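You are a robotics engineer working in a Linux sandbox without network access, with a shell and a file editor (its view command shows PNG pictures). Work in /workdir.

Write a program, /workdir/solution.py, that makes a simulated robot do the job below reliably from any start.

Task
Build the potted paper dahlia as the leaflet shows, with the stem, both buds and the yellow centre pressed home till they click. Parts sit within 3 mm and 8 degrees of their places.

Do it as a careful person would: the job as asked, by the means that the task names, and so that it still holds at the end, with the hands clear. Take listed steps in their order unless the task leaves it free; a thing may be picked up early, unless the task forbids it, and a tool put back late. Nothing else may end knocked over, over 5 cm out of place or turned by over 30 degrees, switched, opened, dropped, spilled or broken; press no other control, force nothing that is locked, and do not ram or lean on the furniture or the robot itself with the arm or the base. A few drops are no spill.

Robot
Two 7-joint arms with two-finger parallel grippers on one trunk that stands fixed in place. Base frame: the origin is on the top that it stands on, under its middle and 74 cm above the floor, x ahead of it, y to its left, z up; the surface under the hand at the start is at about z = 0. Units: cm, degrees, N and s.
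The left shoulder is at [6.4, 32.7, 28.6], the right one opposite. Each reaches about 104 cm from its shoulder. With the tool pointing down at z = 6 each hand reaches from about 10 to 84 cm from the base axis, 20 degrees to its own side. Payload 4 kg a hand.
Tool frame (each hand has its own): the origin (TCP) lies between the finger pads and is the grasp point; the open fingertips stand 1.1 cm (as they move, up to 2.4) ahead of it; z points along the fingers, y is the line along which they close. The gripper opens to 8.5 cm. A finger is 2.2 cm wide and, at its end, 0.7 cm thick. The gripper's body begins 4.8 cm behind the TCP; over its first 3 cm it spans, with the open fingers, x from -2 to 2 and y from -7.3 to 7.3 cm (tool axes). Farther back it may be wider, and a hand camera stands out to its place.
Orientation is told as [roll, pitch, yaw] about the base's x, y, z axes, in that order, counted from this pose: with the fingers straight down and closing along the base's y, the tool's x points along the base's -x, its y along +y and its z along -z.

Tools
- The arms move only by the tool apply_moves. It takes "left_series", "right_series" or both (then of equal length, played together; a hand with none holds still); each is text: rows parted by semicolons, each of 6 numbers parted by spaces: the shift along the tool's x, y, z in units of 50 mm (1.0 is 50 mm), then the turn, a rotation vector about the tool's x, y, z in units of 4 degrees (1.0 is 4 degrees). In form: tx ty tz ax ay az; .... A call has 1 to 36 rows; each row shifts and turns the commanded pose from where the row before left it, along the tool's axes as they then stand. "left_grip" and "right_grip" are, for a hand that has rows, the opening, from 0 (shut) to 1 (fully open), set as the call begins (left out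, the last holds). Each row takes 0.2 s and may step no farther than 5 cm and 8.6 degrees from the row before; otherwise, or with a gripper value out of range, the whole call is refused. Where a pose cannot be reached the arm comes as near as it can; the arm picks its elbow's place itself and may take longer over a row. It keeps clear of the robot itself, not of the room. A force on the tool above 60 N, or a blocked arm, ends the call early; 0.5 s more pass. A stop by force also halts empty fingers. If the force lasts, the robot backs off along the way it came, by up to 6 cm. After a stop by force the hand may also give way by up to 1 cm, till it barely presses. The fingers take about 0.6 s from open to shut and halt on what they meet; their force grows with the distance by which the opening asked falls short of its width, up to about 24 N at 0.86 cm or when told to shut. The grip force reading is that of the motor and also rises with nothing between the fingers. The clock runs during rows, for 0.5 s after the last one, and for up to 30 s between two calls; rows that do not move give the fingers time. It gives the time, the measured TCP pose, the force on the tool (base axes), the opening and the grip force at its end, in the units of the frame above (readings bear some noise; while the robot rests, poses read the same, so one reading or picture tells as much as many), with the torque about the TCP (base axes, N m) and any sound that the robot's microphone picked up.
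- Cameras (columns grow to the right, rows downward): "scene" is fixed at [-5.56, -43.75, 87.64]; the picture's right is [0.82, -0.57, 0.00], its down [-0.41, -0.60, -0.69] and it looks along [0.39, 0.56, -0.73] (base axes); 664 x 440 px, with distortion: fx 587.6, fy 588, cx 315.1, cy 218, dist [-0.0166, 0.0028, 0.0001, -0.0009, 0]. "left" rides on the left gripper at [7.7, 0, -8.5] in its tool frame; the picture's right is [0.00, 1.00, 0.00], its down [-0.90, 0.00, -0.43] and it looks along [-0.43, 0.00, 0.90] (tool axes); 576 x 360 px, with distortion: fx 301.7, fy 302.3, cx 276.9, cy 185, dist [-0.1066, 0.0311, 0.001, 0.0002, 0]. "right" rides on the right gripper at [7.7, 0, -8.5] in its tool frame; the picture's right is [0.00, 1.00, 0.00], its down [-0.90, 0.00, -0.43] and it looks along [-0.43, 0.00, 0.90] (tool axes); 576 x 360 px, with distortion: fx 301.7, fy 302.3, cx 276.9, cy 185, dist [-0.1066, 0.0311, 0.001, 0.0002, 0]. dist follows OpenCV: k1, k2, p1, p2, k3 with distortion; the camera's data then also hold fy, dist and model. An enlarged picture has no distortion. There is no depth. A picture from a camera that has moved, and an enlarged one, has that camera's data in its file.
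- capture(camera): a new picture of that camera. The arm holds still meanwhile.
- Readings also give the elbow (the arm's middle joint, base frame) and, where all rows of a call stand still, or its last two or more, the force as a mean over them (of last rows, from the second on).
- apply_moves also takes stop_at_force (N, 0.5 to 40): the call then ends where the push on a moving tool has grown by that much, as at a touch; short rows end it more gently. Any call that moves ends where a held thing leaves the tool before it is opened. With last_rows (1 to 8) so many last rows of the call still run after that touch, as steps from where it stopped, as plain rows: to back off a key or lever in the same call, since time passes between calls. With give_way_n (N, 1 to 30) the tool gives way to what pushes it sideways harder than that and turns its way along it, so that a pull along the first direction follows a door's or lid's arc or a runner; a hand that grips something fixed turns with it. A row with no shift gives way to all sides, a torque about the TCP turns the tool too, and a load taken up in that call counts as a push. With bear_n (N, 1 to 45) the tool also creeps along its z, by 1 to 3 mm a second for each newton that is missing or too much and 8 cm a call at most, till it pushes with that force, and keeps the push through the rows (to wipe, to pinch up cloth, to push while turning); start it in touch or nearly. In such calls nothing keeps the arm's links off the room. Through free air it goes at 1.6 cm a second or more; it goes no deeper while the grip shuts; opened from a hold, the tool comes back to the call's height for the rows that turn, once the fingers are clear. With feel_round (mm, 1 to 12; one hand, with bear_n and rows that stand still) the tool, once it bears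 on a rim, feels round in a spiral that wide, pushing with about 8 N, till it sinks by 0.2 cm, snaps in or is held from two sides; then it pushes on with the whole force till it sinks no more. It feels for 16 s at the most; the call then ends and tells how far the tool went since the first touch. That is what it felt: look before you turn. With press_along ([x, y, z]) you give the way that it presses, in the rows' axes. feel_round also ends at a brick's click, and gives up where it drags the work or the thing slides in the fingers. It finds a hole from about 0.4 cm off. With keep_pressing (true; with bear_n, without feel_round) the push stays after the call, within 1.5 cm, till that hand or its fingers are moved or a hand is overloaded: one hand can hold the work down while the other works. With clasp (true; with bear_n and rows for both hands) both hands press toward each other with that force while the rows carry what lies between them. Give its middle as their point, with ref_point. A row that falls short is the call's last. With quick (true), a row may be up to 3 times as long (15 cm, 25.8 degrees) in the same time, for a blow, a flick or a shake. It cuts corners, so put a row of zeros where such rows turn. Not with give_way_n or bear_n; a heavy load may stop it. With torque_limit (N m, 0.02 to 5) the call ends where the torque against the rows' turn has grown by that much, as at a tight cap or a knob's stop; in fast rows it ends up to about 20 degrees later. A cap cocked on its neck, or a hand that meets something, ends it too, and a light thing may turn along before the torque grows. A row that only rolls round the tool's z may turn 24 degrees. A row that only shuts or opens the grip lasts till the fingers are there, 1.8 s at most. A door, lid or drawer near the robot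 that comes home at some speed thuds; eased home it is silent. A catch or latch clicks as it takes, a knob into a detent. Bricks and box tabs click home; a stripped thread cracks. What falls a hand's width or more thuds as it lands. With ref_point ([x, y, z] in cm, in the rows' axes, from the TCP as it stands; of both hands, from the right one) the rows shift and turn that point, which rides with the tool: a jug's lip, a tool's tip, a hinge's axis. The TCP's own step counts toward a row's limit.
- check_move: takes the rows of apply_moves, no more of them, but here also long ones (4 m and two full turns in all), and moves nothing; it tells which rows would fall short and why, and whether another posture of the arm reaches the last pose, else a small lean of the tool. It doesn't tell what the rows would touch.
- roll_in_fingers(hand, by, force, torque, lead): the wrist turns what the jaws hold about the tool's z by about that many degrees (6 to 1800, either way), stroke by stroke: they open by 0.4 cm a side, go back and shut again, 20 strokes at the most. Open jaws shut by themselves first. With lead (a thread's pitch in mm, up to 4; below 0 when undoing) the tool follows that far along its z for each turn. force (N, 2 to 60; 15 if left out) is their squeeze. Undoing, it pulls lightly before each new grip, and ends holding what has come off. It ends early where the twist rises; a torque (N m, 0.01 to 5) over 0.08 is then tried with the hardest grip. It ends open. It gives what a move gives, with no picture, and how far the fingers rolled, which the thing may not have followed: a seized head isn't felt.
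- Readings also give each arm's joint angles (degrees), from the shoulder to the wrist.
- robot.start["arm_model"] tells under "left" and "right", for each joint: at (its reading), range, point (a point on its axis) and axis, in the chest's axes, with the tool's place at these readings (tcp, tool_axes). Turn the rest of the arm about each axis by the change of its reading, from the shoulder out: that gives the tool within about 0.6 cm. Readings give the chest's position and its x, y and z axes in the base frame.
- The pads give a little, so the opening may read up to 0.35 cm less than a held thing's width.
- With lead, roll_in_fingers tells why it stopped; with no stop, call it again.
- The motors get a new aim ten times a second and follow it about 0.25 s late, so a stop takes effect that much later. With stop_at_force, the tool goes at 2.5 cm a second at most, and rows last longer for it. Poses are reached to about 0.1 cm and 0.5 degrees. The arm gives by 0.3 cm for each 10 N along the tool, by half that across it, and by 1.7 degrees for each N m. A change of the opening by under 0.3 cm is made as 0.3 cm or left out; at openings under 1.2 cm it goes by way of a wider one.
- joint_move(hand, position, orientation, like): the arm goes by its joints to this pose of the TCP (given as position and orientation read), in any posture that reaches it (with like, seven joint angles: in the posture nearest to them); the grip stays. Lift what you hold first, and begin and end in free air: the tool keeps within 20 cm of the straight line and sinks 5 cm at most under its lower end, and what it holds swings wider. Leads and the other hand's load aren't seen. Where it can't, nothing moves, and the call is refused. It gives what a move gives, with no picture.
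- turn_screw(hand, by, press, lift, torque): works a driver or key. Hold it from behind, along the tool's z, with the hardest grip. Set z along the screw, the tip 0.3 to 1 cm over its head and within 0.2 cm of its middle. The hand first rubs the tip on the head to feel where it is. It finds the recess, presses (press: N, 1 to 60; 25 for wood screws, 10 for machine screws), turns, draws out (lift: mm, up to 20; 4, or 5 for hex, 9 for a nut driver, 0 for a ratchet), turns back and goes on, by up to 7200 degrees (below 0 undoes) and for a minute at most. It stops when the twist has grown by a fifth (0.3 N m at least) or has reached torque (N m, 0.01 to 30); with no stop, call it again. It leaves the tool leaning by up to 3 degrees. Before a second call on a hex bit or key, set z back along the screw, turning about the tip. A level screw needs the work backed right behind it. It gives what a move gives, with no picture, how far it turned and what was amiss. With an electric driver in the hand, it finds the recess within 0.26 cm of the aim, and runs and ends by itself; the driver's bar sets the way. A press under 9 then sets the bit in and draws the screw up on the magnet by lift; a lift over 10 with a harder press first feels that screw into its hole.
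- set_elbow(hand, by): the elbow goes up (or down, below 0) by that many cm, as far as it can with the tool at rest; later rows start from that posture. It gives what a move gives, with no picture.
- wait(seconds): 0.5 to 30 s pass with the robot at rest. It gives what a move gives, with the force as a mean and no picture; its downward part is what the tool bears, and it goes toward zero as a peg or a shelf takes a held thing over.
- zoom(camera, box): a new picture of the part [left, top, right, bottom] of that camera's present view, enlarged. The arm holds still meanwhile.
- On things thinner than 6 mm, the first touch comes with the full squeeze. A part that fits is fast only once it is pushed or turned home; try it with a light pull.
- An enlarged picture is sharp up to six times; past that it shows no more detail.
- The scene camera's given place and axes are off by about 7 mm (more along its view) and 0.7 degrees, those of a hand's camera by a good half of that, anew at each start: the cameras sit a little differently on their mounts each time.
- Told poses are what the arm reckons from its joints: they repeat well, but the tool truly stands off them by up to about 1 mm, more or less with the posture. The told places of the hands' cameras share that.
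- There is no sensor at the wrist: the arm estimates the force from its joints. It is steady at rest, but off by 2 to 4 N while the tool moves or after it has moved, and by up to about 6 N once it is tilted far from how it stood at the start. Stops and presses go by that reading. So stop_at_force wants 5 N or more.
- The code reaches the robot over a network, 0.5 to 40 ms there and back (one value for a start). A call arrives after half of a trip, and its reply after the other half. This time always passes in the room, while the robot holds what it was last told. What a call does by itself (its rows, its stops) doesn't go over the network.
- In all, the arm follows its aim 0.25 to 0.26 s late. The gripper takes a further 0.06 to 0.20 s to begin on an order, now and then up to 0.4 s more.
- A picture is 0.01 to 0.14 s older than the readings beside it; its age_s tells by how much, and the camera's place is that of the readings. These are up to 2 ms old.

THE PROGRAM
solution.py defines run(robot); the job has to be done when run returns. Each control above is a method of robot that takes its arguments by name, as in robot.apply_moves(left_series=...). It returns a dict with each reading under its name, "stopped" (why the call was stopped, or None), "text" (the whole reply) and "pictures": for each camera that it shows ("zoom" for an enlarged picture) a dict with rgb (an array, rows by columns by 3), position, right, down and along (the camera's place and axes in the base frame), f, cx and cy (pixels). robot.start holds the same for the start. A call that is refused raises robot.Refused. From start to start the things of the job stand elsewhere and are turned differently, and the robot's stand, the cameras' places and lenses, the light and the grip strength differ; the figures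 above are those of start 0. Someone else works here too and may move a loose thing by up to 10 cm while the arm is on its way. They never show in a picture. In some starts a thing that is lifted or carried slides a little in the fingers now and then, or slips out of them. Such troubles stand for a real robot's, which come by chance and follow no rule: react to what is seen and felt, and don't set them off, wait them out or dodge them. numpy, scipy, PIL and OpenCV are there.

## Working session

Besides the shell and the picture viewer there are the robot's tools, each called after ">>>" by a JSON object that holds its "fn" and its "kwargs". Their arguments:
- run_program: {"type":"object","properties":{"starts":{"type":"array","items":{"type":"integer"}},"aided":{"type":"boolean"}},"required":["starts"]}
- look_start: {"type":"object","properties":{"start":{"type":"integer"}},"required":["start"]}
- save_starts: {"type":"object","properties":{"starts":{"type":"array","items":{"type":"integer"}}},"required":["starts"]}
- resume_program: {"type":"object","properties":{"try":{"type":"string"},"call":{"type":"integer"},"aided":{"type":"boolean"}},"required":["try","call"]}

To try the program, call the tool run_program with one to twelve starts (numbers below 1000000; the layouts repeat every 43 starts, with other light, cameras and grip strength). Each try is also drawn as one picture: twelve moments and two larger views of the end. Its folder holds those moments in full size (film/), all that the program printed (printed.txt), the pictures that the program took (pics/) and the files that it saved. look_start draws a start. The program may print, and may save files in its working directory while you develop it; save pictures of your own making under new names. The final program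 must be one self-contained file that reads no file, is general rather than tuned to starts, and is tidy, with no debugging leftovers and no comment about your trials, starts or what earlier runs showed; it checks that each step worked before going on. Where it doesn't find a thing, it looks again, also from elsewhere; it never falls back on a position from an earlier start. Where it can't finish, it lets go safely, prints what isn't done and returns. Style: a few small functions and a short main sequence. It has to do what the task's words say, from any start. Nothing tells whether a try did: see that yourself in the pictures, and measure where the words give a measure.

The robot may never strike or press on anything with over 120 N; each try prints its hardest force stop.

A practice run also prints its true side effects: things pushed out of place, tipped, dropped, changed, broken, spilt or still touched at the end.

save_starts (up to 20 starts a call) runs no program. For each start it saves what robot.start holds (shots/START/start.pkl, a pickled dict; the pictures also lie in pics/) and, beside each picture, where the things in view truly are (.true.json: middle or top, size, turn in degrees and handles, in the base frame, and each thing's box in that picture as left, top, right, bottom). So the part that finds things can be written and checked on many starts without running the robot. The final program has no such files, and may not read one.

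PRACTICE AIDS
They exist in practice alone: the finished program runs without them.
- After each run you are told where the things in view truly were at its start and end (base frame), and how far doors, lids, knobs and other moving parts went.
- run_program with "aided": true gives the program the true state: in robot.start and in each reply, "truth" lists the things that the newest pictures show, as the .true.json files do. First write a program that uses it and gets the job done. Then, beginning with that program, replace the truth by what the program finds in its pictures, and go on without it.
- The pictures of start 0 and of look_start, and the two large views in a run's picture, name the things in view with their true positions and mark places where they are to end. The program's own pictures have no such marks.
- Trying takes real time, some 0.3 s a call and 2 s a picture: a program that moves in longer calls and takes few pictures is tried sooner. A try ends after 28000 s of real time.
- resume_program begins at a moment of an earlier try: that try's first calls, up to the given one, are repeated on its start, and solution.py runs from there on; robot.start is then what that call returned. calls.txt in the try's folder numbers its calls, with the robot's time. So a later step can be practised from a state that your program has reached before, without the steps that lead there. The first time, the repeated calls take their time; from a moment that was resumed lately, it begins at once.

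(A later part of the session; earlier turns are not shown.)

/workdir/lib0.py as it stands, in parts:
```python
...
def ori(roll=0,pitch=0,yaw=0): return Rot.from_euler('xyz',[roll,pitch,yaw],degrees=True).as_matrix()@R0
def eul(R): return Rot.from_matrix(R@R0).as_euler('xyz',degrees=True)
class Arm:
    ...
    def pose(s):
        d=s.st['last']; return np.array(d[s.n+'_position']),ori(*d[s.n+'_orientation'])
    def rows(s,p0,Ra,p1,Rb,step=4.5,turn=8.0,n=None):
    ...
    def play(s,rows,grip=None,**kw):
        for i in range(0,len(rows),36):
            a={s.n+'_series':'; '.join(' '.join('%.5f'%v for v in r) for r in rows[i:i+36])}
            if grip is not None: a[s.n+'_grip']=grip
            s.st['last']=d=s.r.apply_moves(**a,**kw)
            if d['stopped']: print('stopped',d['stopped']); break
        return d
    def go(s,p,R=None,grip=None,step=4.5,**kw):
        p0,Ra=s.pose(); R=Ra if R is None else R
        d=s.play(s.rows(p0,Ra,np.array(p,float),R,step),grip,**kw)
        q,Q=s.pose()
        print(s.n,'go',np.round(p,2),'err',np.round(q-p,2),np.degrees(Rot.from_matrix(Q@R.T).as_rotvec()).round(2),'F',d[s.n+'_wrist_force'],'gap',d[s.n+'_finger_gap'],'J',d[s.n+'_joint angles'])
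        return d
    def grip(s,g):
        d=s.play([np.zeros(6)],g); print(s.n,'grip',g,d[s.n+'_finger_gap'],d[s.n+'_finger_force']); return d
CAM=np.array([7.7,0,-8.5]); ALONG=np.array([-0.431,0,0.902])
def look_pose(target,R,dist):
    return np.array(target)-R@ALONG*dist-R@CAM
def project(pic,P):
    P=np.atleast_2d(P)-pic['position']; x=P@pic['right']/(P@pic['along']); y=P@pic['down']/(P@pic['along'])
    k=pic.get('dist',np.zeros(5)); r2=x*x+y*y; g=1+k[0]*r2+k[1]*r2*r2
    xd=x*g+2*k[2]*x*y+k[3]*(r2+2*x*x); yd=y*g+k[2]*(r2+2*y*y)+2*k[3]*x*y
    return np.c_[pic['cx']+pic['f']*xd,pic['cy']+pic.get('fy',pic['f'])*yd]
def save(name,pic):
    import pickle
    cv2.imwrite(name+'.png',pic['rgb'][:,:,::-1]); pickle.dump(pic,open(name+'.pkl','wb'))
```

```bash
cd /workdir; head -c 5000 runs/006_start0/printed.txt | cut -c1-170; cat > mont.py <<'E'
import sys
from PIL import Image
def mont(files,cols,out,scale=1.0):
    ims=[Image.open(f).convert('RGB') for f in files]
    w=max(i.width for i in ims); h=max(i.height for i in ims)
    W=Image.new('RGB',(w*cols,h*((len(ims)+cols-1)//cols)))
    for i,m in enumerate(ims): W.paste(m,((i%cols)*w,(i//cols)*h))
    if scale!=1: W=W.resize((int(W.width*scale),int(W.height*scale)),Image.LANCZOS)
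    W.save(out)
if __name__=='__main__':
    mont(sys.argv[4:],int(sys.argv[2]),sys.argv[1],float(sys.argv[3]))
E
cd runs/006_start0; python3 ../../mont.py ../../pics/m1.png 3 1 pot_top.png med_top.png small_top.png ctr_top.png leaf_top.png leaf_side.png med_side.png small_side.png large_top.png bud_top.png stem_side.png large_side.png;  python3 ../../mont.py ../../pics/m2.png 2 2 lf0.png lf1.png
```

```text
right go [ 35 -30  35] err [0.03 0.04 0.02] [0. 0. 0.] F [0.2, -0.9, -0.6] gap 8.52 J [3.3, -2.5, -2.3, 101.0, -0.1, 81.5, 174.5]
left go [43.23 17.51 29.64] err [-0.02  0.07  0.07] [0.06 0.21 0.06] F [-0.9, -1.4, 1.9] gap 8.52 J [134.4, -22.1, 73.5, 122.6, 61.8, 63.7, 84.9]
left go [44.37 15.5  25.  ] err [-0.01 -0.1  -0.07] [ 0.09 -0.1  -0.24] F [-1.0, -0.4, -1.3] gap 8.52 J [164.0, -57.8, 98.7, 73.8, 35.4, 105.5, 121.2]
left go [44.37 15.5  22.5 ] err [-0.02  0.   -0.  ] [-0.27  0.1   0.33] F [-1.5, 0.0, -0.3] gap 8.52 J [163.1, -59.8, 99.1, 76.4, 36.6, 102.6, 120.6]
left go [44.37 15.5  25.  ] err [ 0.02 -0.03  0.02] [ 0.18 -0.3  -0.19] F [-3.1, 0.1, -2.4] gap 8.52 J [164.0, -57.5, 98.9, 73.8, 35.3, 105.4, 121.4]
left go [48.97 30.7  25.  ] err [ 0.01  0.04 -0.01] [-0.18  0.1  -0.11] F [-0.9, 0.2, 1.5] gap 8.52 J [149.9, -57.8, 101.9, 69.1, 39.9, 111.9, 140.9]
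left go [48.97 30.7  16.6 ] err [ 0.01  0.07 -0.05] [ 0.   0.3 -0.1] F [-0.8, 1.5, 0.1] gap 8.52 J [149.0, -63.7, 105.1, 76.6, 44.1, 102.6, 139.1]
left go [48.97 30.7  25.  ] err [-0.08 -0.05  0.11] [ 0.09 -0.4   0.36] F [-2.0, 0.7, -0.7] gap 8.52 J [149.7, -57.3, 102.0, 69.7, 39.7, 111.3, 140.2]
left go [32.67 26.1  25.  ] err [0.05 0.04 0.  ] [ 0.45 -0.5  -0.21] F [1.3, -0.9, 0.2] gap 8.52 J [138.2, -46.3, 91.7, 103.1, 26.7, 94.3, 124.5]
left go [32.67 26.1  16.6 ] err [-0.11 -0.07 -0.01] [-0.27  0.8  -0.17] F [-0.6, -0.1, 0.0] gap 8.52 J [141.5, -53.6, 99.4, 110.1, 33.7, 84.0, 122.6]
left go [32.67 26.1  25.  ] err [-0.01  0.02  0.  ] [-0.27 -0.2   0.43] F [-0.2, 0.7, -1.6] gap 8.52 J [137.6, -46.0, 92.0, 103.2, 26.0, 93.7, 125.1]
left go [56.57  4.4  25.  ] err [-6.86  6.13 -0.04] [-0.09  0.2   0.14] F [-3.3, 1.2, -1.3] gap 8.52 J [175.5, -68.0, 88.9, 54.6, 49.4, 117.6, 119.3]
left go [56.57  4.4  16.  ] err [-6.79  6.06  8.65] [-0.36 -0.2   0.07] F [-1.4, 0.7, -0.4] gap 8.52 J [175.2, -68.1, 88.8, 55.4, 49.6, 116.8, 119.2]
left go [56.57  4.4  25.  ] err [-6.64  6.01 -0.44] [-0.36 -0.2   0.07] F [-0.7, 1.5, -1.0] gap 8.52 J [175.5, -68.8, 87.6, 54.9, 50.7, 117.5, 118.9]
left go [17.01 53.   25.  ] err [-0.15 -0.05 -0.1 ] [-0.14 -0.25  0.23] F [-3.4, 0.0, -1.3] gap 8.52 J [71.3, -56.5, 74.6, 111.7, 34.0, 106.6, 129.2]
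left go [17.01 53.   17.7 ] err [-0.02 -0.05  0.02] [-0.19  0.23 -0.  ] F [-0.9, 1.5, 0.6] gap 8.52 J [74.2, -63.1, 81.5, 118.5, 41.7, 99.7, 126.0]
left go [17.01 53.   25.  ] err [ 0.06  0.02 -0.01] [ 0.13 -0.15  0.1 ] F [-0.4, -0.2, -1.9] gap 8.52 J [71.2, -54.8, 76.1, 111.4, 33.7, 105.5, 131.1]
left go [17.86 41.66 25.  ] err [-0.12  0.03 -0.06] [ 0.28  0.1  -0.1 ] F [1.4, -1.3, -2.4] gap 8.52 J [2.5, -16.9, -1.5, 135.1, 19.1, 71.3, 58.5]
left go [17.86 41.66 14.95] err [-0.01 -0.08  2.99] [-0.16  0.14 -0.03] F [0.9, -0.4, -1.0] gap 8.52 J [-6.7, -7.5, -9.5, 145.0, 21.6, 52.5, 52.6]
left go [17.86 41.66 25.  ] err [ 0.06 -0.04 -0.04] [-0.25 -0.19 -0.13] F [1.1, 0.8, -1.3] gap 8.52 J [-6.1, -17.0, -6.9, 134.7, 17.5, 70.0, 62.5]
left go [34.66 30.7  25.  ] err [ 0.05  0.09 -0.07] [0.18 0.2  0.18] F [-2.0, -1.0, -1.9] gap 8.52 J [32.1, -16.7, 17.3, 136.7, 19.1, 36.6, 152.3]
left go [34.66 30.7  14.94] err [-0.05  0.01  4.1 ] [0.27 0.2  0.23] F [-0.2, -0.5, 1.5] gap 8.52 J [15.6, -7.6, 6.2, 145.0, 15.9, 18.8, 156.5]
left go [34.66 30.7  25.  ] err [0.03 0.02 0.05] [-0.09  0.   -0.14] F [-0.2, -1.3, 0.4] gap 8.52 J [19.2, -16.1, 8.4, 136.5, 11.5, 35.2, 161.6]
left go [19.84 31.62 25.  ] err [ 5.57 -0.37 -0.03] [-0.   -0.22 11.14] F [1.0, 1.2, 1.0] gap 8.52 J [38.6, -38.0, 19.8, 143.4, 16.9, 48.4, 170.3]
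left go [19.84 31.62 14.94] err [ 5.59 -0.35 10.06] [ 0.08 -0.04 11.14] F [1.1, 1.1, 0.4] gap 8.52 J [38.7, -37.9, 19.9, 143.2, 16.9, 48.6, 170.3]
left go [19.84 31.62 25.  ] err [ 5.59 -0.34 -0.01] [ 0.08 -0.04 11.14] F [1.1, 1.1, 0.4] gap 8.52 J [38.7, -37.9, 19.9, 143.2, 16.9, 48.6, 170.3]
left go [35 40 35] err [ 0.07  0.07 -0.02] [-0.3  0.   0. ] F [-0.7, 1.0, -1.0] gap 8.52 J [77.2, -18.2, 71.4, 101.7, 17.0, 84.5, 171.6]
right go [28.27 -5.3  25.  ] err [-0.01  0.01 -0.09] [-0.27  0.1   0.13] F [-0.1, -3.2, -0.7] gap 8.52 J [27.0, 25.2, -15.8, 92.3, -10.2, 82.9, 140.5]
right go [28.27 -5.3  18.3 ] err [-0.   -0.07  0.04] [ 0.27 -0.1  -0.03] F [1.0, -1.6, -0.9] gap 8.52 J [26.5, 29.8, -16.2, 98.8, -9.4, 71.8, 142.5]
right go [28.27 -5.3  25.  ] err [-0.02  0.03  0.06] [0. 0. 0.] F [0.9, -2.0, -2.1] gap 8.52 J [27.1, 24.9, -15.5, 92.4, -10.5, 82.9, 140.7]
right go [ 44.67 -23.4   25.  ] err [-0.04 -0.13  0.03] [ 0.   0.1 -0.1] F [0.2, -1.1, -0.7] gap 8.52 J [5.4, 34.0, -8.2, 76.0, -1.2, 95.2, 166.8]
right go [ 44.67 -23.4   15.8 ] err [ 0.04  0.06 -0.04] [-0.09  0.2  -0.06] F [0.6, -1.8, -1.2] gap 8.52 J [5.1, 40.2, -9.0, 83.7, 0.1, 81.7, 166.6]
right go [ 44.67 -23.4   25.  ] err [-0.06  0.03  0.04] [ 0.  -0.4  0. ] F [-0.7, -2.1, -0.6] gap 8.52 J [5.4, 33.7, -8.6, 76.5, -1.0, 94.6, 166.6]
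right go [ 30.05 -11.9   25.85] err [-0.06 -0.04  0.08] [-0.17  0.   -0.2 ] F [1.5, 0.2, 1.6] gap 8.52 J [22.4, -4.3, -41.6, 127.7, 33.8, 47
```

View /workdir/pics/m1.png

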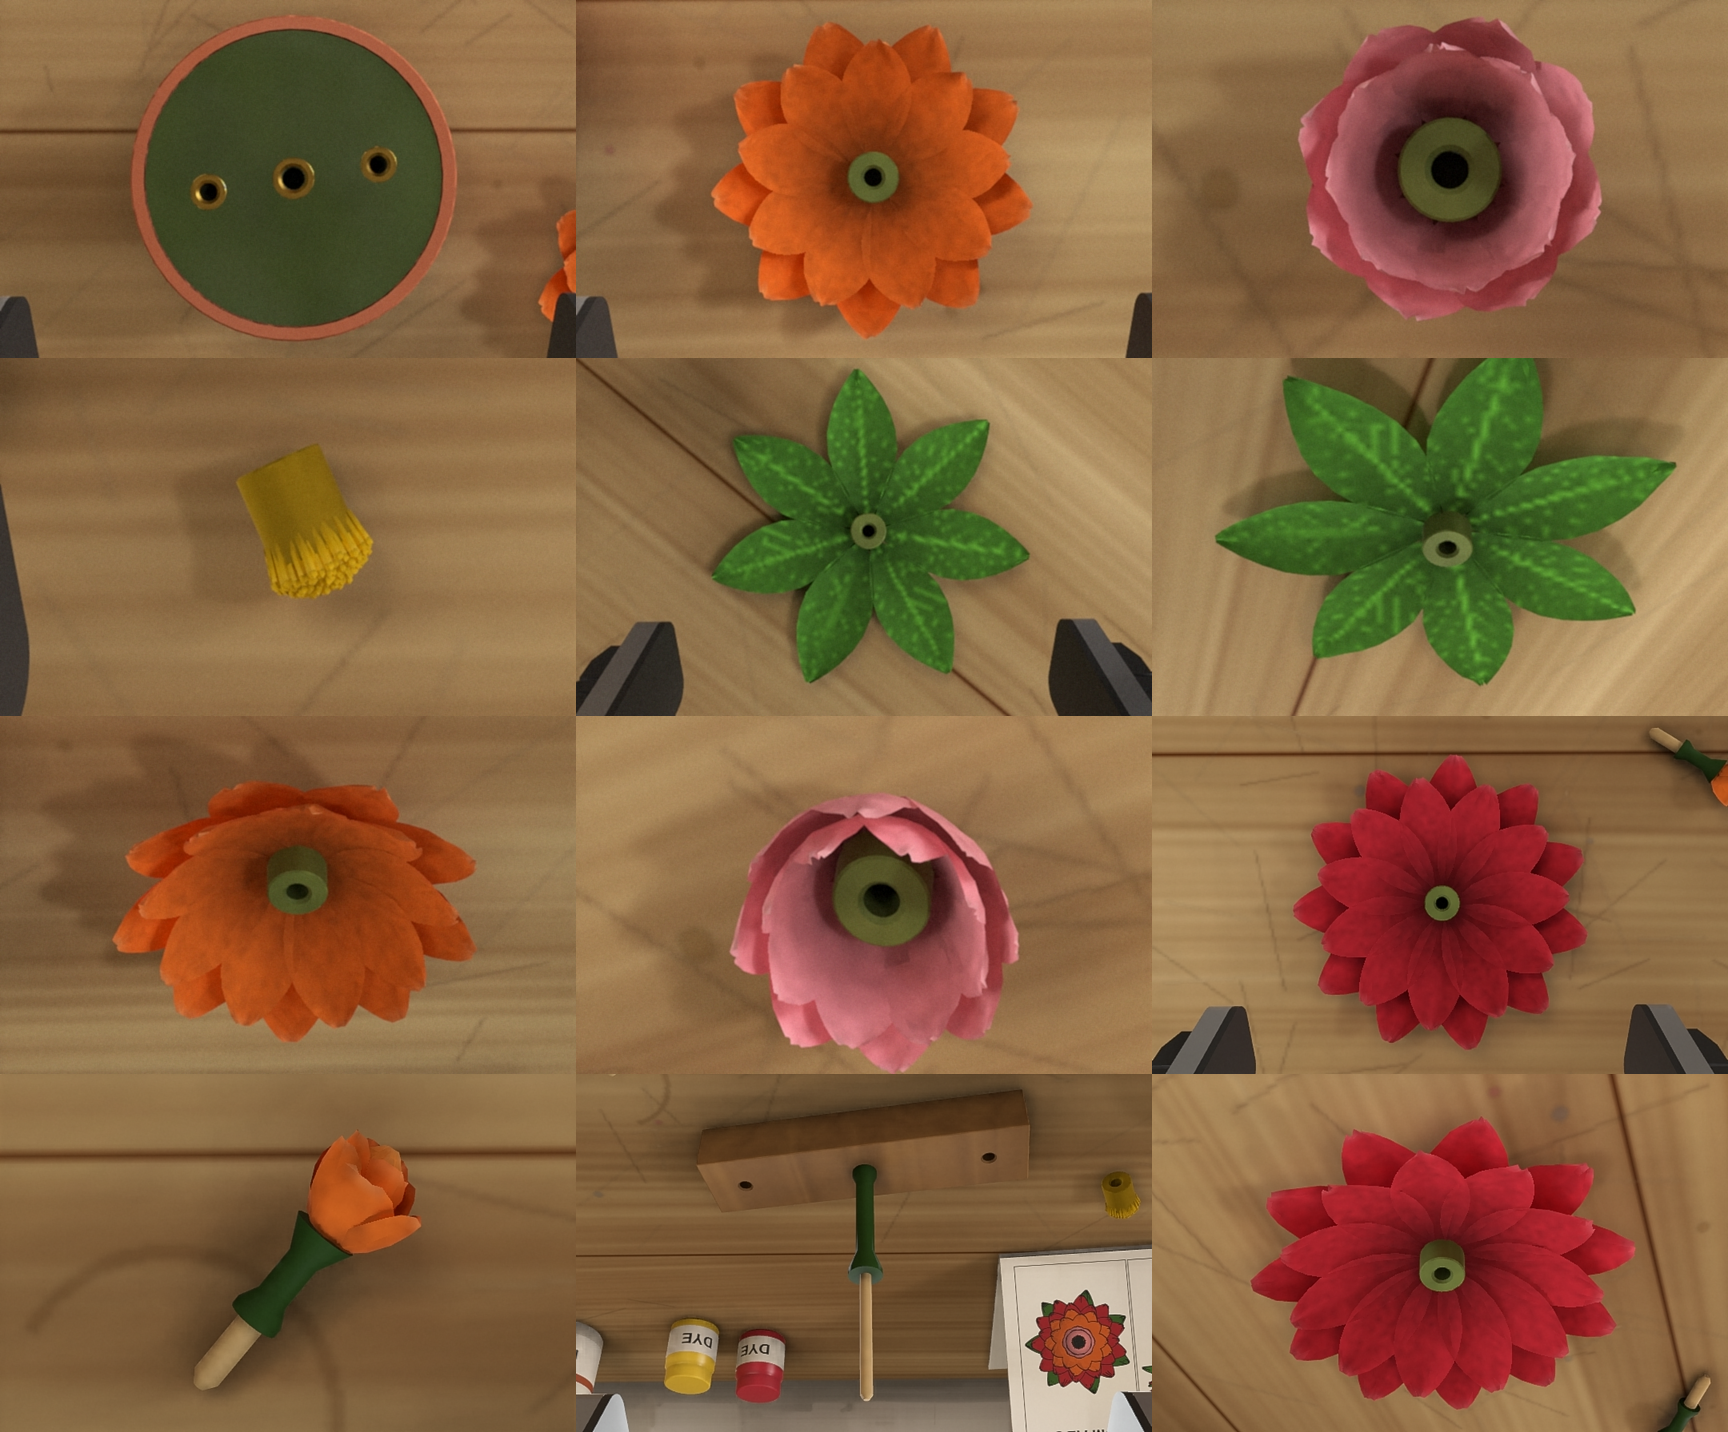

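View /workdir/pics/m2.png

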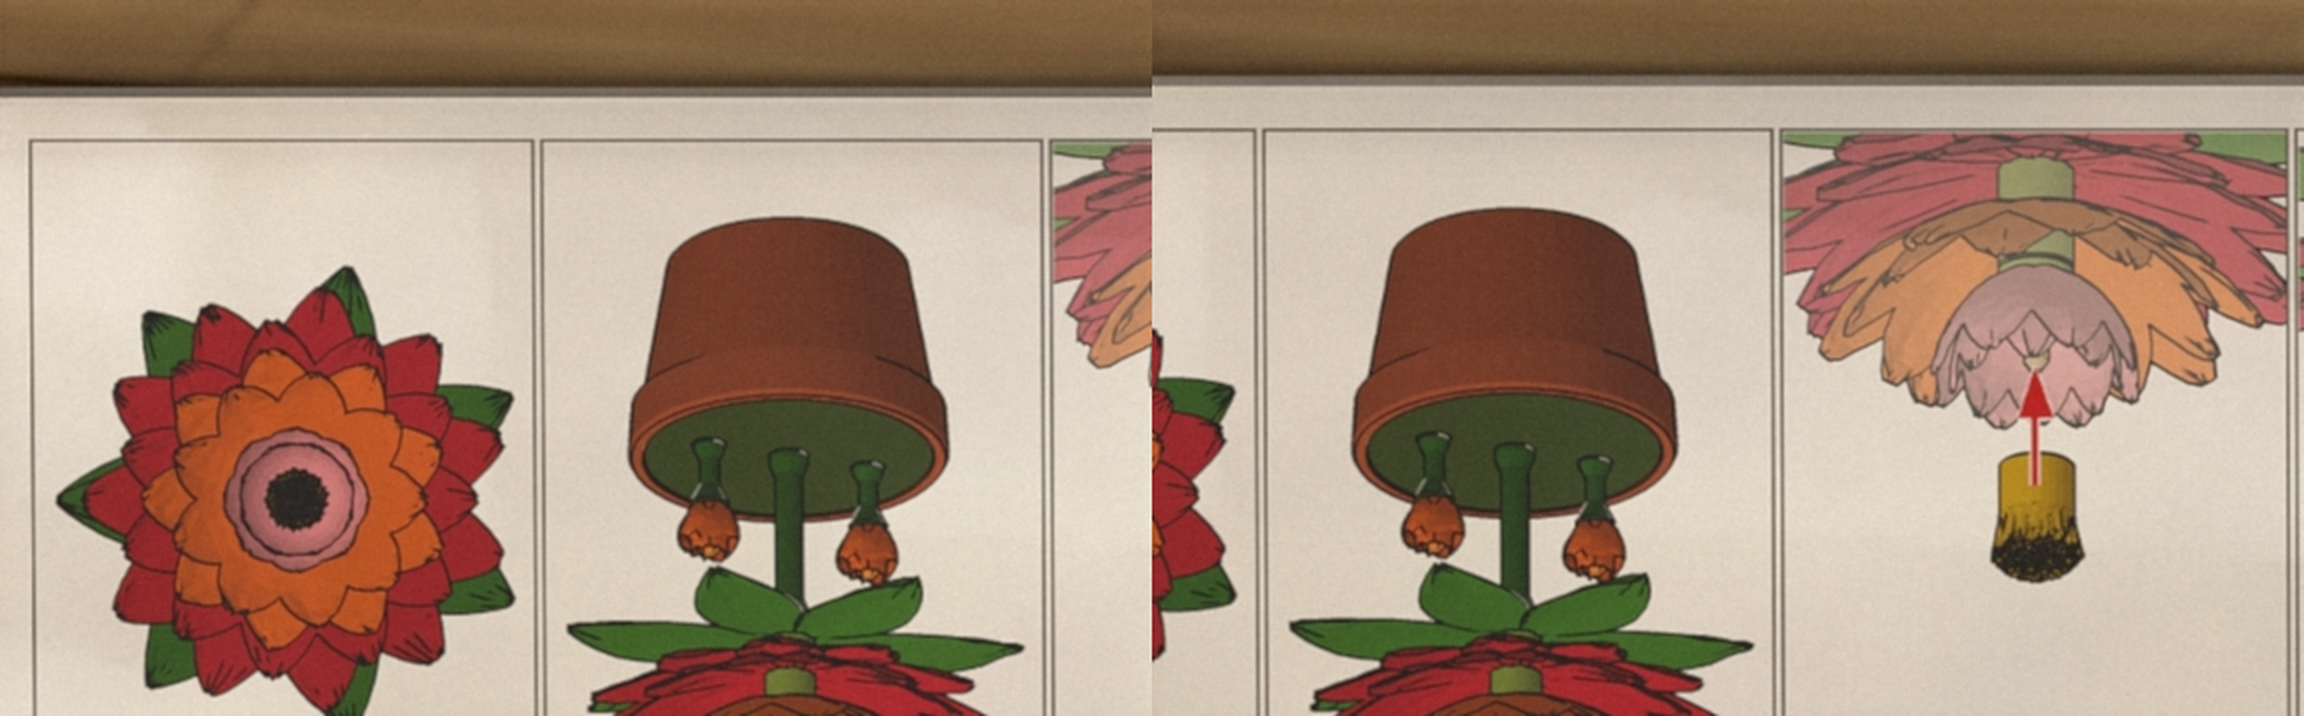

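```bash
cd /workdir; python3 - <<'E'
import pickle,numpy as np
from scipy.spatial.transform import Rotation as Rot
np.set_printoptions(precision=2,suppress=True,linewidth=150)
for s in (0,1,5):
  d=pickle.load(open(f'shots/{s}/start.pkl','rb'))
  for h in ('left','right'):
    m=d['arm_model'][h]
    R=np.eye(3);t=np.zeros(3);P=[];A=[]
    for p,a,q in zip(np.array(m['point']),np.array(m['axis']),m['at']):
        P.append(R@p+t);A.append(R@a)
        Q=Rot.from_rotvec(a/np.linalg.norm(a)*np.radians(-q)).as_matrix()
        t=R@(p-Q@p)+t;R=R@Q
    print(s,h,'\n',np.c_[P,A].T,'\ntcp',R@m['tcp']+t,(R@np.array(m['tool_axes']).T).T.ravel(), d['chest position'])
    if s==1: break
E
python3 - <<'E'
import pickle,numpy as np,cv2,sys
sys.path.insert(0,'/workdir')
from lib0 import *
# rectified pictures on a plane through the part's axis
def rect(name,O,u,v,ext,k,out):
    pic=pickle.load(open('/workdir/runs/006_start0/'+name+'.pkl','rb'))
    a=np.arange(ext[0],ext[1],1/k);b=np.arange(ext[2],ext[3],1/k)
    A,B=np.meshgrid(a,b);P=np.array(O)+A[...,None]*np.array(u)+B[...,None]*np.array(v)
    uv=project(pic,P.reshape(-1,3)).reshape(*A.shape,2).astype('f4')
    im=cv2.remap(pic['rgb'],uv[...,0],uv[...,1],cv2.INTER_CUBIC)[:,:,::-1].copy()
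    for x in np.arange(np.ceil(ext[0]),ext[1]): cv2.line(im,(int((x-ext[0])*k),0),(int((x-ext[0])*k),im.shape[0]),(255,255,0),1); cv2.putText(im,'%d'%x,(int((x-ext[0])*k)+2,12),0,.45,(255,255,255))
    for x in np.arange(np.ceil(ext[2]),ext[3]): cv2.line(im,(0,int((x-ext[2])*k)),(im.shape[1],int((x-ext[2])*k)),(255,255,0),1)
    cv2.imwrite('/workdir/pics/'+out,im)
rect('stem_side',[48.8,-11.9,0],[0,0,1],[0,1,0],[1,18,-1.6,1.6],90,'a.png')
y=np.radians(-40-90); t=np.radians(79)
ax=np.array([np.cos(y)*np.sin(t),np.sin(y)*np.sin(t),np.cos(t)]); print(ax)
ax=np.array([-np.cos(np.radians(38))*np.sin(t),np.sin(np.radians(38))*np.sin(t),np.cos(t)])
rect('bud_top',[41.4,-23.4,0.8],ax,[ax[1],-ax[0],0],[-4,4,-1.6,1.6],90,'b.png')
E
python3 mont.py pics/m1.png 1 1 pics/a.png pics/b.png
```

```text
0 left 
 [[  6.     6.     6.     6.     6.     5.99   5.99]
 [ 33.    33.54  34.18  33.53  32.9   32.88  32.87]
 [-12.83   0.    21.04  42.08  62.92  73.52  90.27]
 [  0.    -0.    -0.    -0.    -0.    -0.    -0.  ]
 [  0.     1.     0.     1.     0.     1.    -0.  ]
 [ -1.     0.     1.    -0.     1.    -0.     1.  ]] 
tcp [  5.98  32.87 104.47] [-1. -0. -0.  0. -1. -0. -0. -0.  1.] [0.01, 0.01, 28.58]
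0 right 
 [[  6.     6.     6.     6.     6.     6.     6.  ]
 [-33.   -33.54 -34.17 -33.54 -32.9  -32.89 -32.87]
 [-12.83  -0.    21.05  42.08  62.92  73.52  90.27]
 [  0.     0.    -0.     0.    -0.     0.    -0.  ]
 [  0.     1.     0.     1.     0.     1.     0.  ]
 [  1.     0.    -1.     0.    -1.     0.    -1.  ]] 
tcp [  6.01 -32.87 104.47] [-1.  0.  0. -0. -1. -0.  0. -0.  1.] [0.01, 0.01, 28.58]
1 left 
 [[  6.     6.     6.01   6.     6.01   6.01   6.01]
 [ 33.    33.54  34.17  33.54  32.89  32.88  32.86]
 [-12.83   0.    21.04  42.08  62.92  73.52  90.26]
 [  0.    -0.     0.    -0.     0.    -0.     0.  ]
 [  0.     1.    -0.     1.    -0.     1.    -0.  ]
 [ -1.     0.     1.     0.     1.     0.     1.  ]] 
tcp [  6.01  32.85 104.47] [-1. -0.  0.  0. -1. -0.  0. -0.  1.] [-0.02, -0.01, 28.58]
5 left 
 [[  6.     6.01   6.     6.     6.     6.     5.99]
 [ 33.    33.54  34.17  33.54  32.9   32.88  32.87]
 [-12.83   0.    21.04  42.07  62.92  73.5   90.24]
 [  0.     0.    -0.    -0.    -0.    -0.     0.  ]
 [  0.     1.     0.     1.     0.     1.    -0.  ]
 [ -1.     0.     1.    -0.     1.     0.     1.  ]] 
tcp [  5.99  32.87 104.45] [-1.  0.  0. -0. -1. -0.  0. -0.  1.] [0.0, 0.01, 28.57]
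5 right 
 [[  6.     6.     6.     6.     6.     6.     5.99]
 [-33.   -33.53 -34.17 -33.54 -32.91 -32.88 -32.87]
 [-12.83   0.    21.04  42.07  62.91  73.51  90.26]
 [  0.     0.    -0.     0.     0.    -0.     0.  ]
 [  0.     1.    -0.     1.     0.     1.     0.  ]
 [  1.     0.    -1.     0.    -1.     0.    -1.  ]] 
tcp [  5.99 -32.87 104.46] [-1. -0. -0.  0. -1. -0. -0. -0.  1.] [0.0, 0.01, 28.57]
[-0.63097779 -0.75197005  0.190809  ]
```

View /workdir/pics/m1.png

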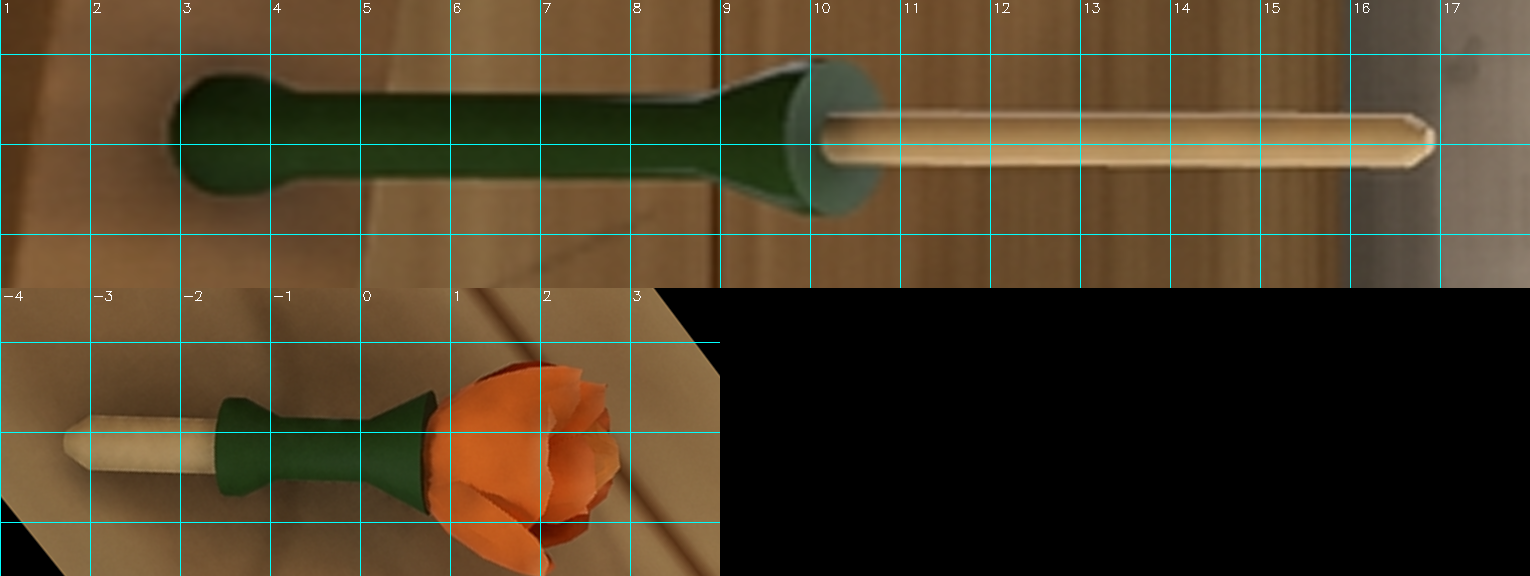

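```bash
cd /workdir; cat >> lib0.py <<'E'

def rz(a):
    a=np.asarray(a,float);c,s,o,z=np.cos(a),np.sin(a),np.ones_like(a),np.zeros_like(a)
    return np.stack([c,-s,z,s,c,z,z,z,o],-1).reshape(a.shape+(3,3))
def ry(a):
    a=np.asarray(a,float);c,s,o,z=np.cos(a),np.sin(a),np.ones_like(a),np.zeros_like(a)
    return np.stack([c,z,s,z,o,z,-s,z,c],-1).reshape(a.shape+(3,3))
L1,L2,L3=42.08,31.44,30.95
FL=np.diag([-1.,-1,1])
LO=np.array([-175,-126,-175,2,-175,-117,-175]);HI=np.array([175,126,175,145,175,117,175])
def ik(hand,p,R,q3):
    sg=1 if hand=='left' else -1; S=np.array([6,33*sg,28.58])
    w=p-L3*R[...,2]-S; D=np.linalg.norm(w,axis=-1)
    q4=np.arccos(np.clip((D*D-L1*L1-L2*L2)/(2*L1*L2),-1,1)); a,b=L2*np.sin(q4),L1+L2*np.cos(q4)
    t=np.radians(q3)*sg+0*D; lat=a*np.sin(t); r2=w[...,0]**2+w[...,1]**2-lat**2
    rho=np.sqrt(np.maximum(r2,1e-6))
    q2=np.arctan2(rho,w[...,2])-np.arctan2(a*np.cos(t),b); q1=np.arctan2(w[...,1],w[...,0])-np.arctan2(lat,rho)
    M=np.swapaxes(rz(q1)@ry(q2)@rz(t)@ry(q4),-1,-2)@R@FL
    q5=np.arctan2(M[...,1,2],M[...,0,2]);q6=np.arccos(np.clip(M[...,2,2],-1,1));q7=np.arctan2(M[...,2,1],-M[...,2,0])
    q=np.degrees(np.stack([-sg*q1,q2,sg*t,q4,sg*q5,q6,sg*q7],-1))
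    q[...,3]=np.where(r2>0,q[...,3],0)
    return q
def fk(hand,q):
    sg=1 if hand=='left' else -1; S=np.array([6,33*sg,28.58]); q=np.radians(q)
    A=rz(-sg*q[...,0])@ry(q[...,1]); B=A@rz(sg*q[...,2])@ry(q[...,3]); C=B@rz(sg*q[...,4])@ry(q[...,5])@rz(sg*q[...,6])@FL
    E=S+L1*A[...,2];W=E+L2*B[...,2]
    return E,W,W+L3*C[...,2],C
def margin(q): return np.minimum(q-LO,HI-q).min(-1)
def best_q(hand,p,R):
    q=ik(hand,np.array(p,float),R,np.arange(-60,61,10.)); m=np.minimum(margin(q),25)-0.1*abs(q[:,2]); return q[m.argmax()]
def jgo(A,p,R):
    q=best_q(A.n,p,R); t0=A.st['last']['time_s']
    d=A.r.joint_move(hand=A.n,position=[float(v) for v in p],orientation=[float(v) for v in eul(R)],like=[float(v) for v in q]); A.st['last']=d
    pp,Q=A.pose()
    print(A.n,'jgo',np.round(p,1),'want',q.round(),'got',d[A.n+'_joint angles'],'err',np.round(pp-p,2),np.degrees(Rot.from_matrix(Q@R.T).as_rotvec()).round(2),'dt',round(d['time_s']-t0,1),d['stopped'])
def zoom_at(robot,cam,pic,P,w,name):
    u,v=project(pic,P)[0]; H,W=pic['rgb'].shape[:2]; h=w*H/W
    u=np.clip(u,w/2,W-w/2); v=np.clip(v,h/2,H-h/2)
    d=robot.zoom(camera=cam,box=[int(u-w/2),int(v-h/2),int(u+w/2),int(v+h/2)]); save(name,d['pictures']['zoom']); return d
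def campic(A):
    p,R=A.pose(); al=R@ALONG; rt=R[:,1]
    return dict(position=p+R@CAM,along=al,right=rt,down=np.cross(al,rt),f=301.7,cx=276.9,cy=185,rgb=np.zeros((360,576)))
def snap(A,P,w,name): return zoom_at(A.r,A.n,campic(A),np.array(P,float),w,name)
def tr(d,name): return [t for t in d['truth'] if name in t['name']]
def show(d,name):
    for t in tr(d,name): print('   TRUE',t['name'],t['centre'],'yaw',t['yaw'],'tilt',t['tilt'],t['foot_top_z'])
def brief(d,h):
    print('   ',d[h+'_position'],d[h+'_orientation'],'F',d[h+'_wrist_force'],'M',d[h+'_moment'],'gap',d[h+'_finger_gap'],d[h+'_finger_force'],'| stopped:',d['stopped'],'|',[ (k,v) for k,v in d.items() if not k.startswith(('left_','right_','chest')) and k not in('text','truth','pictures','stopped')])
E
cat > ex.py <<'E'
def run(robot):
    st={'last':robot.start}
    L=Arm(robot,'left',st); A=Arm(robot,'right',st)
    print(type(robot.start['truth']), str(robot.start['truth'])[:300])
    L.go(L.pose()[0]+[0,0,8])
    R=ori(0,-35,-80); jgo(L,look_pose([41.1,15.5,12],R,36),R)
    R=ori(0,0,-20)
    jgo(A,np.array([48.8,-11.9,30]),R)
    A.go([48.8,-11.9,20],R,grip=0.35)
    A.go([48.8,-11.9,13],R)
    snap(A,[48.8,-11.9,10],300,'s0')
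    A.grip(0.0); brief(st['last'],'right')
    d=A.go([48.8,-11.9,17],R,step=1); brief(d,'right')
    A.go([48.8,-11.9,24],R)
    d=snap(A,[48.8,-11.9,17],200,'s1'); show(d,'stem')
    A.go([41.1,15.5,24],R)
    A.go([41.25,15.5,20.6],R)
    d=snap(A,[41.1,15.5,9],150,'s2'); show(d,'stem')
    d=snap(L,[41.1,15.5,10],130,'s3'); show(d,'stem')
    d=A.go([41.25,15.5,17],R,stop_at_force=6); brief(d,'right'); print(d['text'])
    d=snap(L,[41.1,15.5,10],130,'s4'); show(d,'stem')
    d=A.play([np.zeros(6)]*5,bear_n=15); brief(d,'right');print(d['text'])
    d=snap(L,[41.1,15.5,10],130,'s5'); show(d,'stem')
    d=A.play([np.zeros(6)]*10,bear_n=30); brief(d,'right')
    d=snap(L,[41.1,15.5,10],130,'s6'); show(d,'stem')
    A.grip(0.35)
    A.go([41.1,15.5,32],R)
    d=snap(L,[41.1,15.5,14],200,'s7'); show(d,'stem')
E
cat lib0.py ex.py > solution.py
```

```text
(no output)
```

>>> {"fn": "run_program", "kwargs": {"starts": [0], "aided": true}}

```text
start 0: the program crashed; ended at 1 s after 1 calls; force stops 0; side effects: none; picture: runs/007_start0/film.png
truly, at the start (base frame, cm): plaster-filled pot middle [41.1, 15.5, 3.8], turned -81.0 degrees; leaf ring middle [14.5, 50.9, 0.7], turned 18.0 degrees; large petal ring middle [25.0, -5.3, 1.3], turned -87.0 degrees; medium petal ring middle [45.7, 30.7, 1.6], turned -83.0 degrees; small petal ring middle [29.4, 26.1, 1.6], turned 118.0 degrees; dahlia stem middle [48.8, -11.9, 8.6], turned -81.0 degrees; dahlia bud middle [17.6, 8.4, 0.8], turned -126.0 degrees; dahlia bud middle [41.4, -23.4, 0.8], turned -40.0 degrees; dahlia centre middle [53.3, 4.4, 1.0], turned -155.0 degrees; drilled block middle [48.8, -11.9, 1.4], turned -81.0 degrees; leaflet middle [68.5, 19.8, 13.3], turned -84.0 degrees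; dye tub middle [74.0, -21.0, 2.7], turned -80.0 degrees; dye tub middle [72.0, -26.5, 2.7], turned -115.0 degrees
truly, at the end (base frame, cm): plaster-filled pot middle [41.1, 15.5, 3.8], turned -81.0 degrees; leaf ring middle [14.5, 50.9, 0.7], turned 18.0 degrees; large petal ring middle [25.0, -5.3, 1.3], turned -87.0 degrees; medium petal ring middle [45.7, 30.7, 1.6], turned -83.0 degrees; small petal ring middle [29.4, 26.1, 1.6], turned 118.0 degrees; dahlia stem middle [48.8, -11.9, 8.6], turned -81.0 degrees; dahlia bud middle [17.6, 8.4, 0.8], turned -126.0 degrees; dahlia bud middle [41.4, -23.4, 0.8], turned -40.0 degrees; dahlia centre middle [53.3, 4.4, 1.0], turned -155.0 degrees; drilled block middle [48.8, -11.9, 1.4], turned -81.0 degrees; leaflet middle [68.5, 19.8, 13.3], turned -84.0 degrees; dye tub middle [74.0, -21.0, 2.7], turned -80.0 degrees; dye tub middle [72.0, -26.5, 2.7], turned -115.0 degrees
<class 'list'> [{'name': 'plaster-filled pot', 'centre': [41.1, 15.5, 3.8], 'size': [11.3, 11.3, 7.5], 'yaw': -81.0, 'tilt': 0, 'foot_top_z': [0.0, 7.5]}, {'name': 'leaf ring', 'centre': [14.5, 50.9, 0.7], 'size': [15.9, 16.3, 1.3], 'yaw': 18.0, 'tilt': 0, 'foot_top_z': [0.0, 1.3]}, {'name': 'large petal ring', 'c
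left go [42.44 34.01 43.02] err [-0.01  0.02  0.03] [-0.1 -0.1 -0. ] F [-1.1, -0.5, -2.3] gap 8.52 J [122.6, -36.6, 72.2, 77.8, 37.3, 110.1, 140.3]
Traceback (most recent call last):
  File "solution.py", line 98, in run
    R=ori(0,-35,-80); jgo(L,look_pose([41.1,15.5,12],R,36),R)
                      ~~~^^^^^^^^^^^^^^^^^^^^^^^^^^^^^^^^^^^^
  File "solution.py", line 76, in jgo
    q=best_q(A.n,p,R); t0=A.st['last']['time_s']
  File "solution.py", line 74, in best_q
    q=ik(hand,np.array(p,float),R,np.arange(-60,61,10.)); m=np.minimum(margin(q),25)-0.1*abs(q[:,2]); return q[m.argmax()]
  File "solution.py", line 64, in ik
    q=np.degrees(np.stack([-sg*q1,q2,sg*t,q4,sg*q5,q6,sg*q7],-1))
                 ~~~~~~~~^^^^^^^^^^^^^^^^^^^^^^^^^^^^^^^^^^^^^^^
ValueError: all input arrays must have the same shape
```

```bash
cd /workdir; sed -i 's/q=np.degrees(np.stack(\[-sg\*q1,q2,sg\*t,q4,/q=np.degrees(np.stack([-sg*q1,q2,sg*t,q4+0*t,/' lib0.py; cat lib0.py ex.py > solution.py; python3 -c "
from lib0 import *
print(ik('right',np.array([45.65,-5.44,27.36]),ori(),np.array([-10.6])), ik('left',np.array([44.65,10.91,27.81]),ori(),np.array([-25.1])))
print(fk('left',np.array([123.2, -46.4, 68.4, 92.2, 44.0, 103.8, 129.9])))"
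```

```text
[[ 28.02715115  25.5478497  -10.6         80.06864789   4.71515163
   74.81431675 141.15129974]] [[ 12.33972573  21.53453162 -25.1         87.10965767   9.34901923
   73.43683702 141.42870809]]
(array([22.6859773 , 58.49884605, 57.5991904 ]), array([42.28263158, 35.0990912 , 65.14214829]), array([42.34560775, 35.09436192, 34.19221272]), array([[-9.99997269e-01, -1.14975297e-03,  2.03477128e-03],
       [-1.15006626e-03,  9.99999327e-01, -1.52803780e-04],
       [-2.03459423e-03, -1.55143485e-04, -9.99997918e-01]]))
```

>>> {"fn": "run_program", "kwargs": {"starts": [0], "aided": true}}

```text
start 0: the program ran to its end; ended at 31 s after 23 calls; force stops 0; side effects: none; picture: runs/008_start0/film.png
truly, at the start (base frame, cm): plaster-filled pot middle [41.1, 15.5, 3.8], turned -81.0 degrees; leaf ring middle [14.5, 50.9, 0.7], turned 18.0 degrees; large petal ring middle [25.0, -5.3, 1.3], turned -87.0 degrees; medium petal ring middle [45.7, 30.7, 1.6], turned -83.0 degrees; small petal ring middle [29.4, 26.1, 1.6], turned 118.0 degrees; dahlia stem middle [48.8, -11.9, 8.6], turned -81.0 degrees; dahlia bud middle [17.6, 8.4, 0.8], turned -126.0 degrees; dahlia bud middle [41.4, -23.4, 0.8], turned -40.0 degrees; dahlia centre middle [53.3, 4.4, 1.0], turned -155.0 degrees; drilled block middle [48.8, -11.9, 1.4], turned -81.0 degrees; leaflet middle [68.5, 19.8, 13.3], turned -84.0 degrees; dye tub middle [74.0, -21.0, 2.7], turned -80.0 degrees; dye tub middle [72.0, -26.5, 2.7], turned -115.0 degrees
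truly, at the end (base frame, cm): plaster-filled pot middle [41.1, 15.5, 3.8], turned -81.0 degrees; leaf ring middle [14.5, 50.9, 0.7], turned 18.0 degrees; large petal ring middle [25.0, -5.3, 1.3], turned -87.0 degrees; medium petal ring middle [45.7, 30.7, 1.6], turned -83.0 degrees; small petal ring middle [29.4, 26.1, 1.6], turned 118.0 degrees; dahlia stem middle [41.1, 15.5, 13.3], turned -81.0 degrees; dahlia bud middle [17.6, 8.4, 0.8], turned -126.0 degrees; dahlia bud middle [41.4, -23.4, 0.8], turned -40.0 degrees; dahlia centre middle [53.3, 4.4, 1.0], turned -155.0 degrees; leaflet middle [68.5, 19.8, 13.3], turned -84.0 degrees; drilled block middle [48.8, -11.9, 1.4], turned -81.0 degrees
ment: [-0.16, 0.0, 0.29]
left_finger_gap: 8.52
left_finger_force: 0.0
left_joint angles: [-33.2, 11.7, 1.9, 111.7, -32.5, 75.9, -51.1]
left_elbow: [12.89, 38.08, 69.79]
right_position: [41.16, 15.47, 17.76]
right_orientation: [0.1, -0.2, -20.0]
right_wrist_force: [0.8, -1.0, 0.8]
right_moment: [0.03, 0.32, 0.04]
right_finger_gap: 0.6
right_finger_force: 21.9
right_joint angles: [52.4, 45.3, -3.5, 62.3, 2.8, 72.3, 104.4]
right_elbow: [24.69, -9.6, 58.2]
right joints allow a turn about the tool's z of: [310.0, -90.0]
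chest position: [0.01, 0.01, 28.58]
chest axes: [[1.0, 0.0, 0.0], [0.0, 1.0, 0.0], [0.0, 0.0, 1.0]]
stopped in row 1 (right hand): the force on the tool changed by as much as was asked; the commanded pose now lies on the row's line, as far along as the tool got
   TRUE dahlia stem [41.2, 15.5, 13.5] yaw -81.0 tilt 0 [5.5, 21.4]
    [41.27, 15.54, 17.7] [0.2, -0.3, -20.0] F [-1.0, -3.1, 14.7] M [-0.26, 0.41, 0.0] gap 0.6 21.9 | stopped: None | [('time_s', 25.1), ("right joints allow a turn about the tool's z of", [310.0, -90.0])]
time_s: 25.1
left_position: [37.61, 35.32, 27.14]
left_orientation: [-0.2, -34.9, -80.1]
left_wrist_force: [-1.1, 0.0, 0.9]
left_mean force: [-1.18, 0.07, 0.94]
left_moment: [-0.15, -0.01, 0.29]
left_finger_gap: 8.52
left_finger_force: 0.0
left_joint angles: [-33.2, 11.7, 1.9, 111.7, -32.5, 75.9, -51.1]
left_elbow: [12.89, 38.08, 69.79]
right_position: [41.27, 15.54, 17.7]
right_orientation: [0.2, -0.3, -20.0]
right_wrist_force: [-1.0, -3.1, 14.7]
right_mean force: [-1.04, -2.78, 11.78]
right_moment: [-0.26, 0.41, 0.0]
right_finger_gap: 0.6
right_finger_force: 21.9
right_joint angles: [52.3, 45.5, -3.6, 62.2, 2.9, 72.2, 104.4]
right_elbow: [24.68, -9.61, 58.09]
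right joints allow a turn about the tool's z of: [310.0, -90.0]
chest position: [0.01, 0.01, 28.58]
chest axes: [[1.0, 0.0, 0.0002], [0.0, 1.0, 0.0001], [-0.0002, -0.0001, 1.0]]
   TRUE dahlia stem [41.2, 15.5, 13.4] yaw -81.0 tilt 1 [5.5, 21.4]
    [41.34, 15.52, 16.91] [0.0, -0.3, -20.0] F [-3.8, -8.5, 29.6] M [-0.45, 0.66, 0.0] gap 0.6 22.7 | stopped: None | [('time_s', 27.7), ("right joints allow a turn about the tool's z of", [310.0, -90.0]), ('heard', 'snap')]
   TRUE dahlia stem [41.2, 15.5, 13.3] yaw -81.0 tilt 1 [5.4, 21.3]
right grip 0.35 3.0 0.1
right go [41.1 15.5 32. ] err [-0.01  0.   -1.88] [ 0.35  0.09 -0.  ] F [-0.3, -1.2, 0.5] gap 3.0 J [51.9, 42.5, -5.3, 45.0, 3.3, 92.3, 104.4]
   TRUE dahlia stem [41.1, 15.5, 13.3] yaw -81.0 tilt 0 [5.4, 21.3]
```

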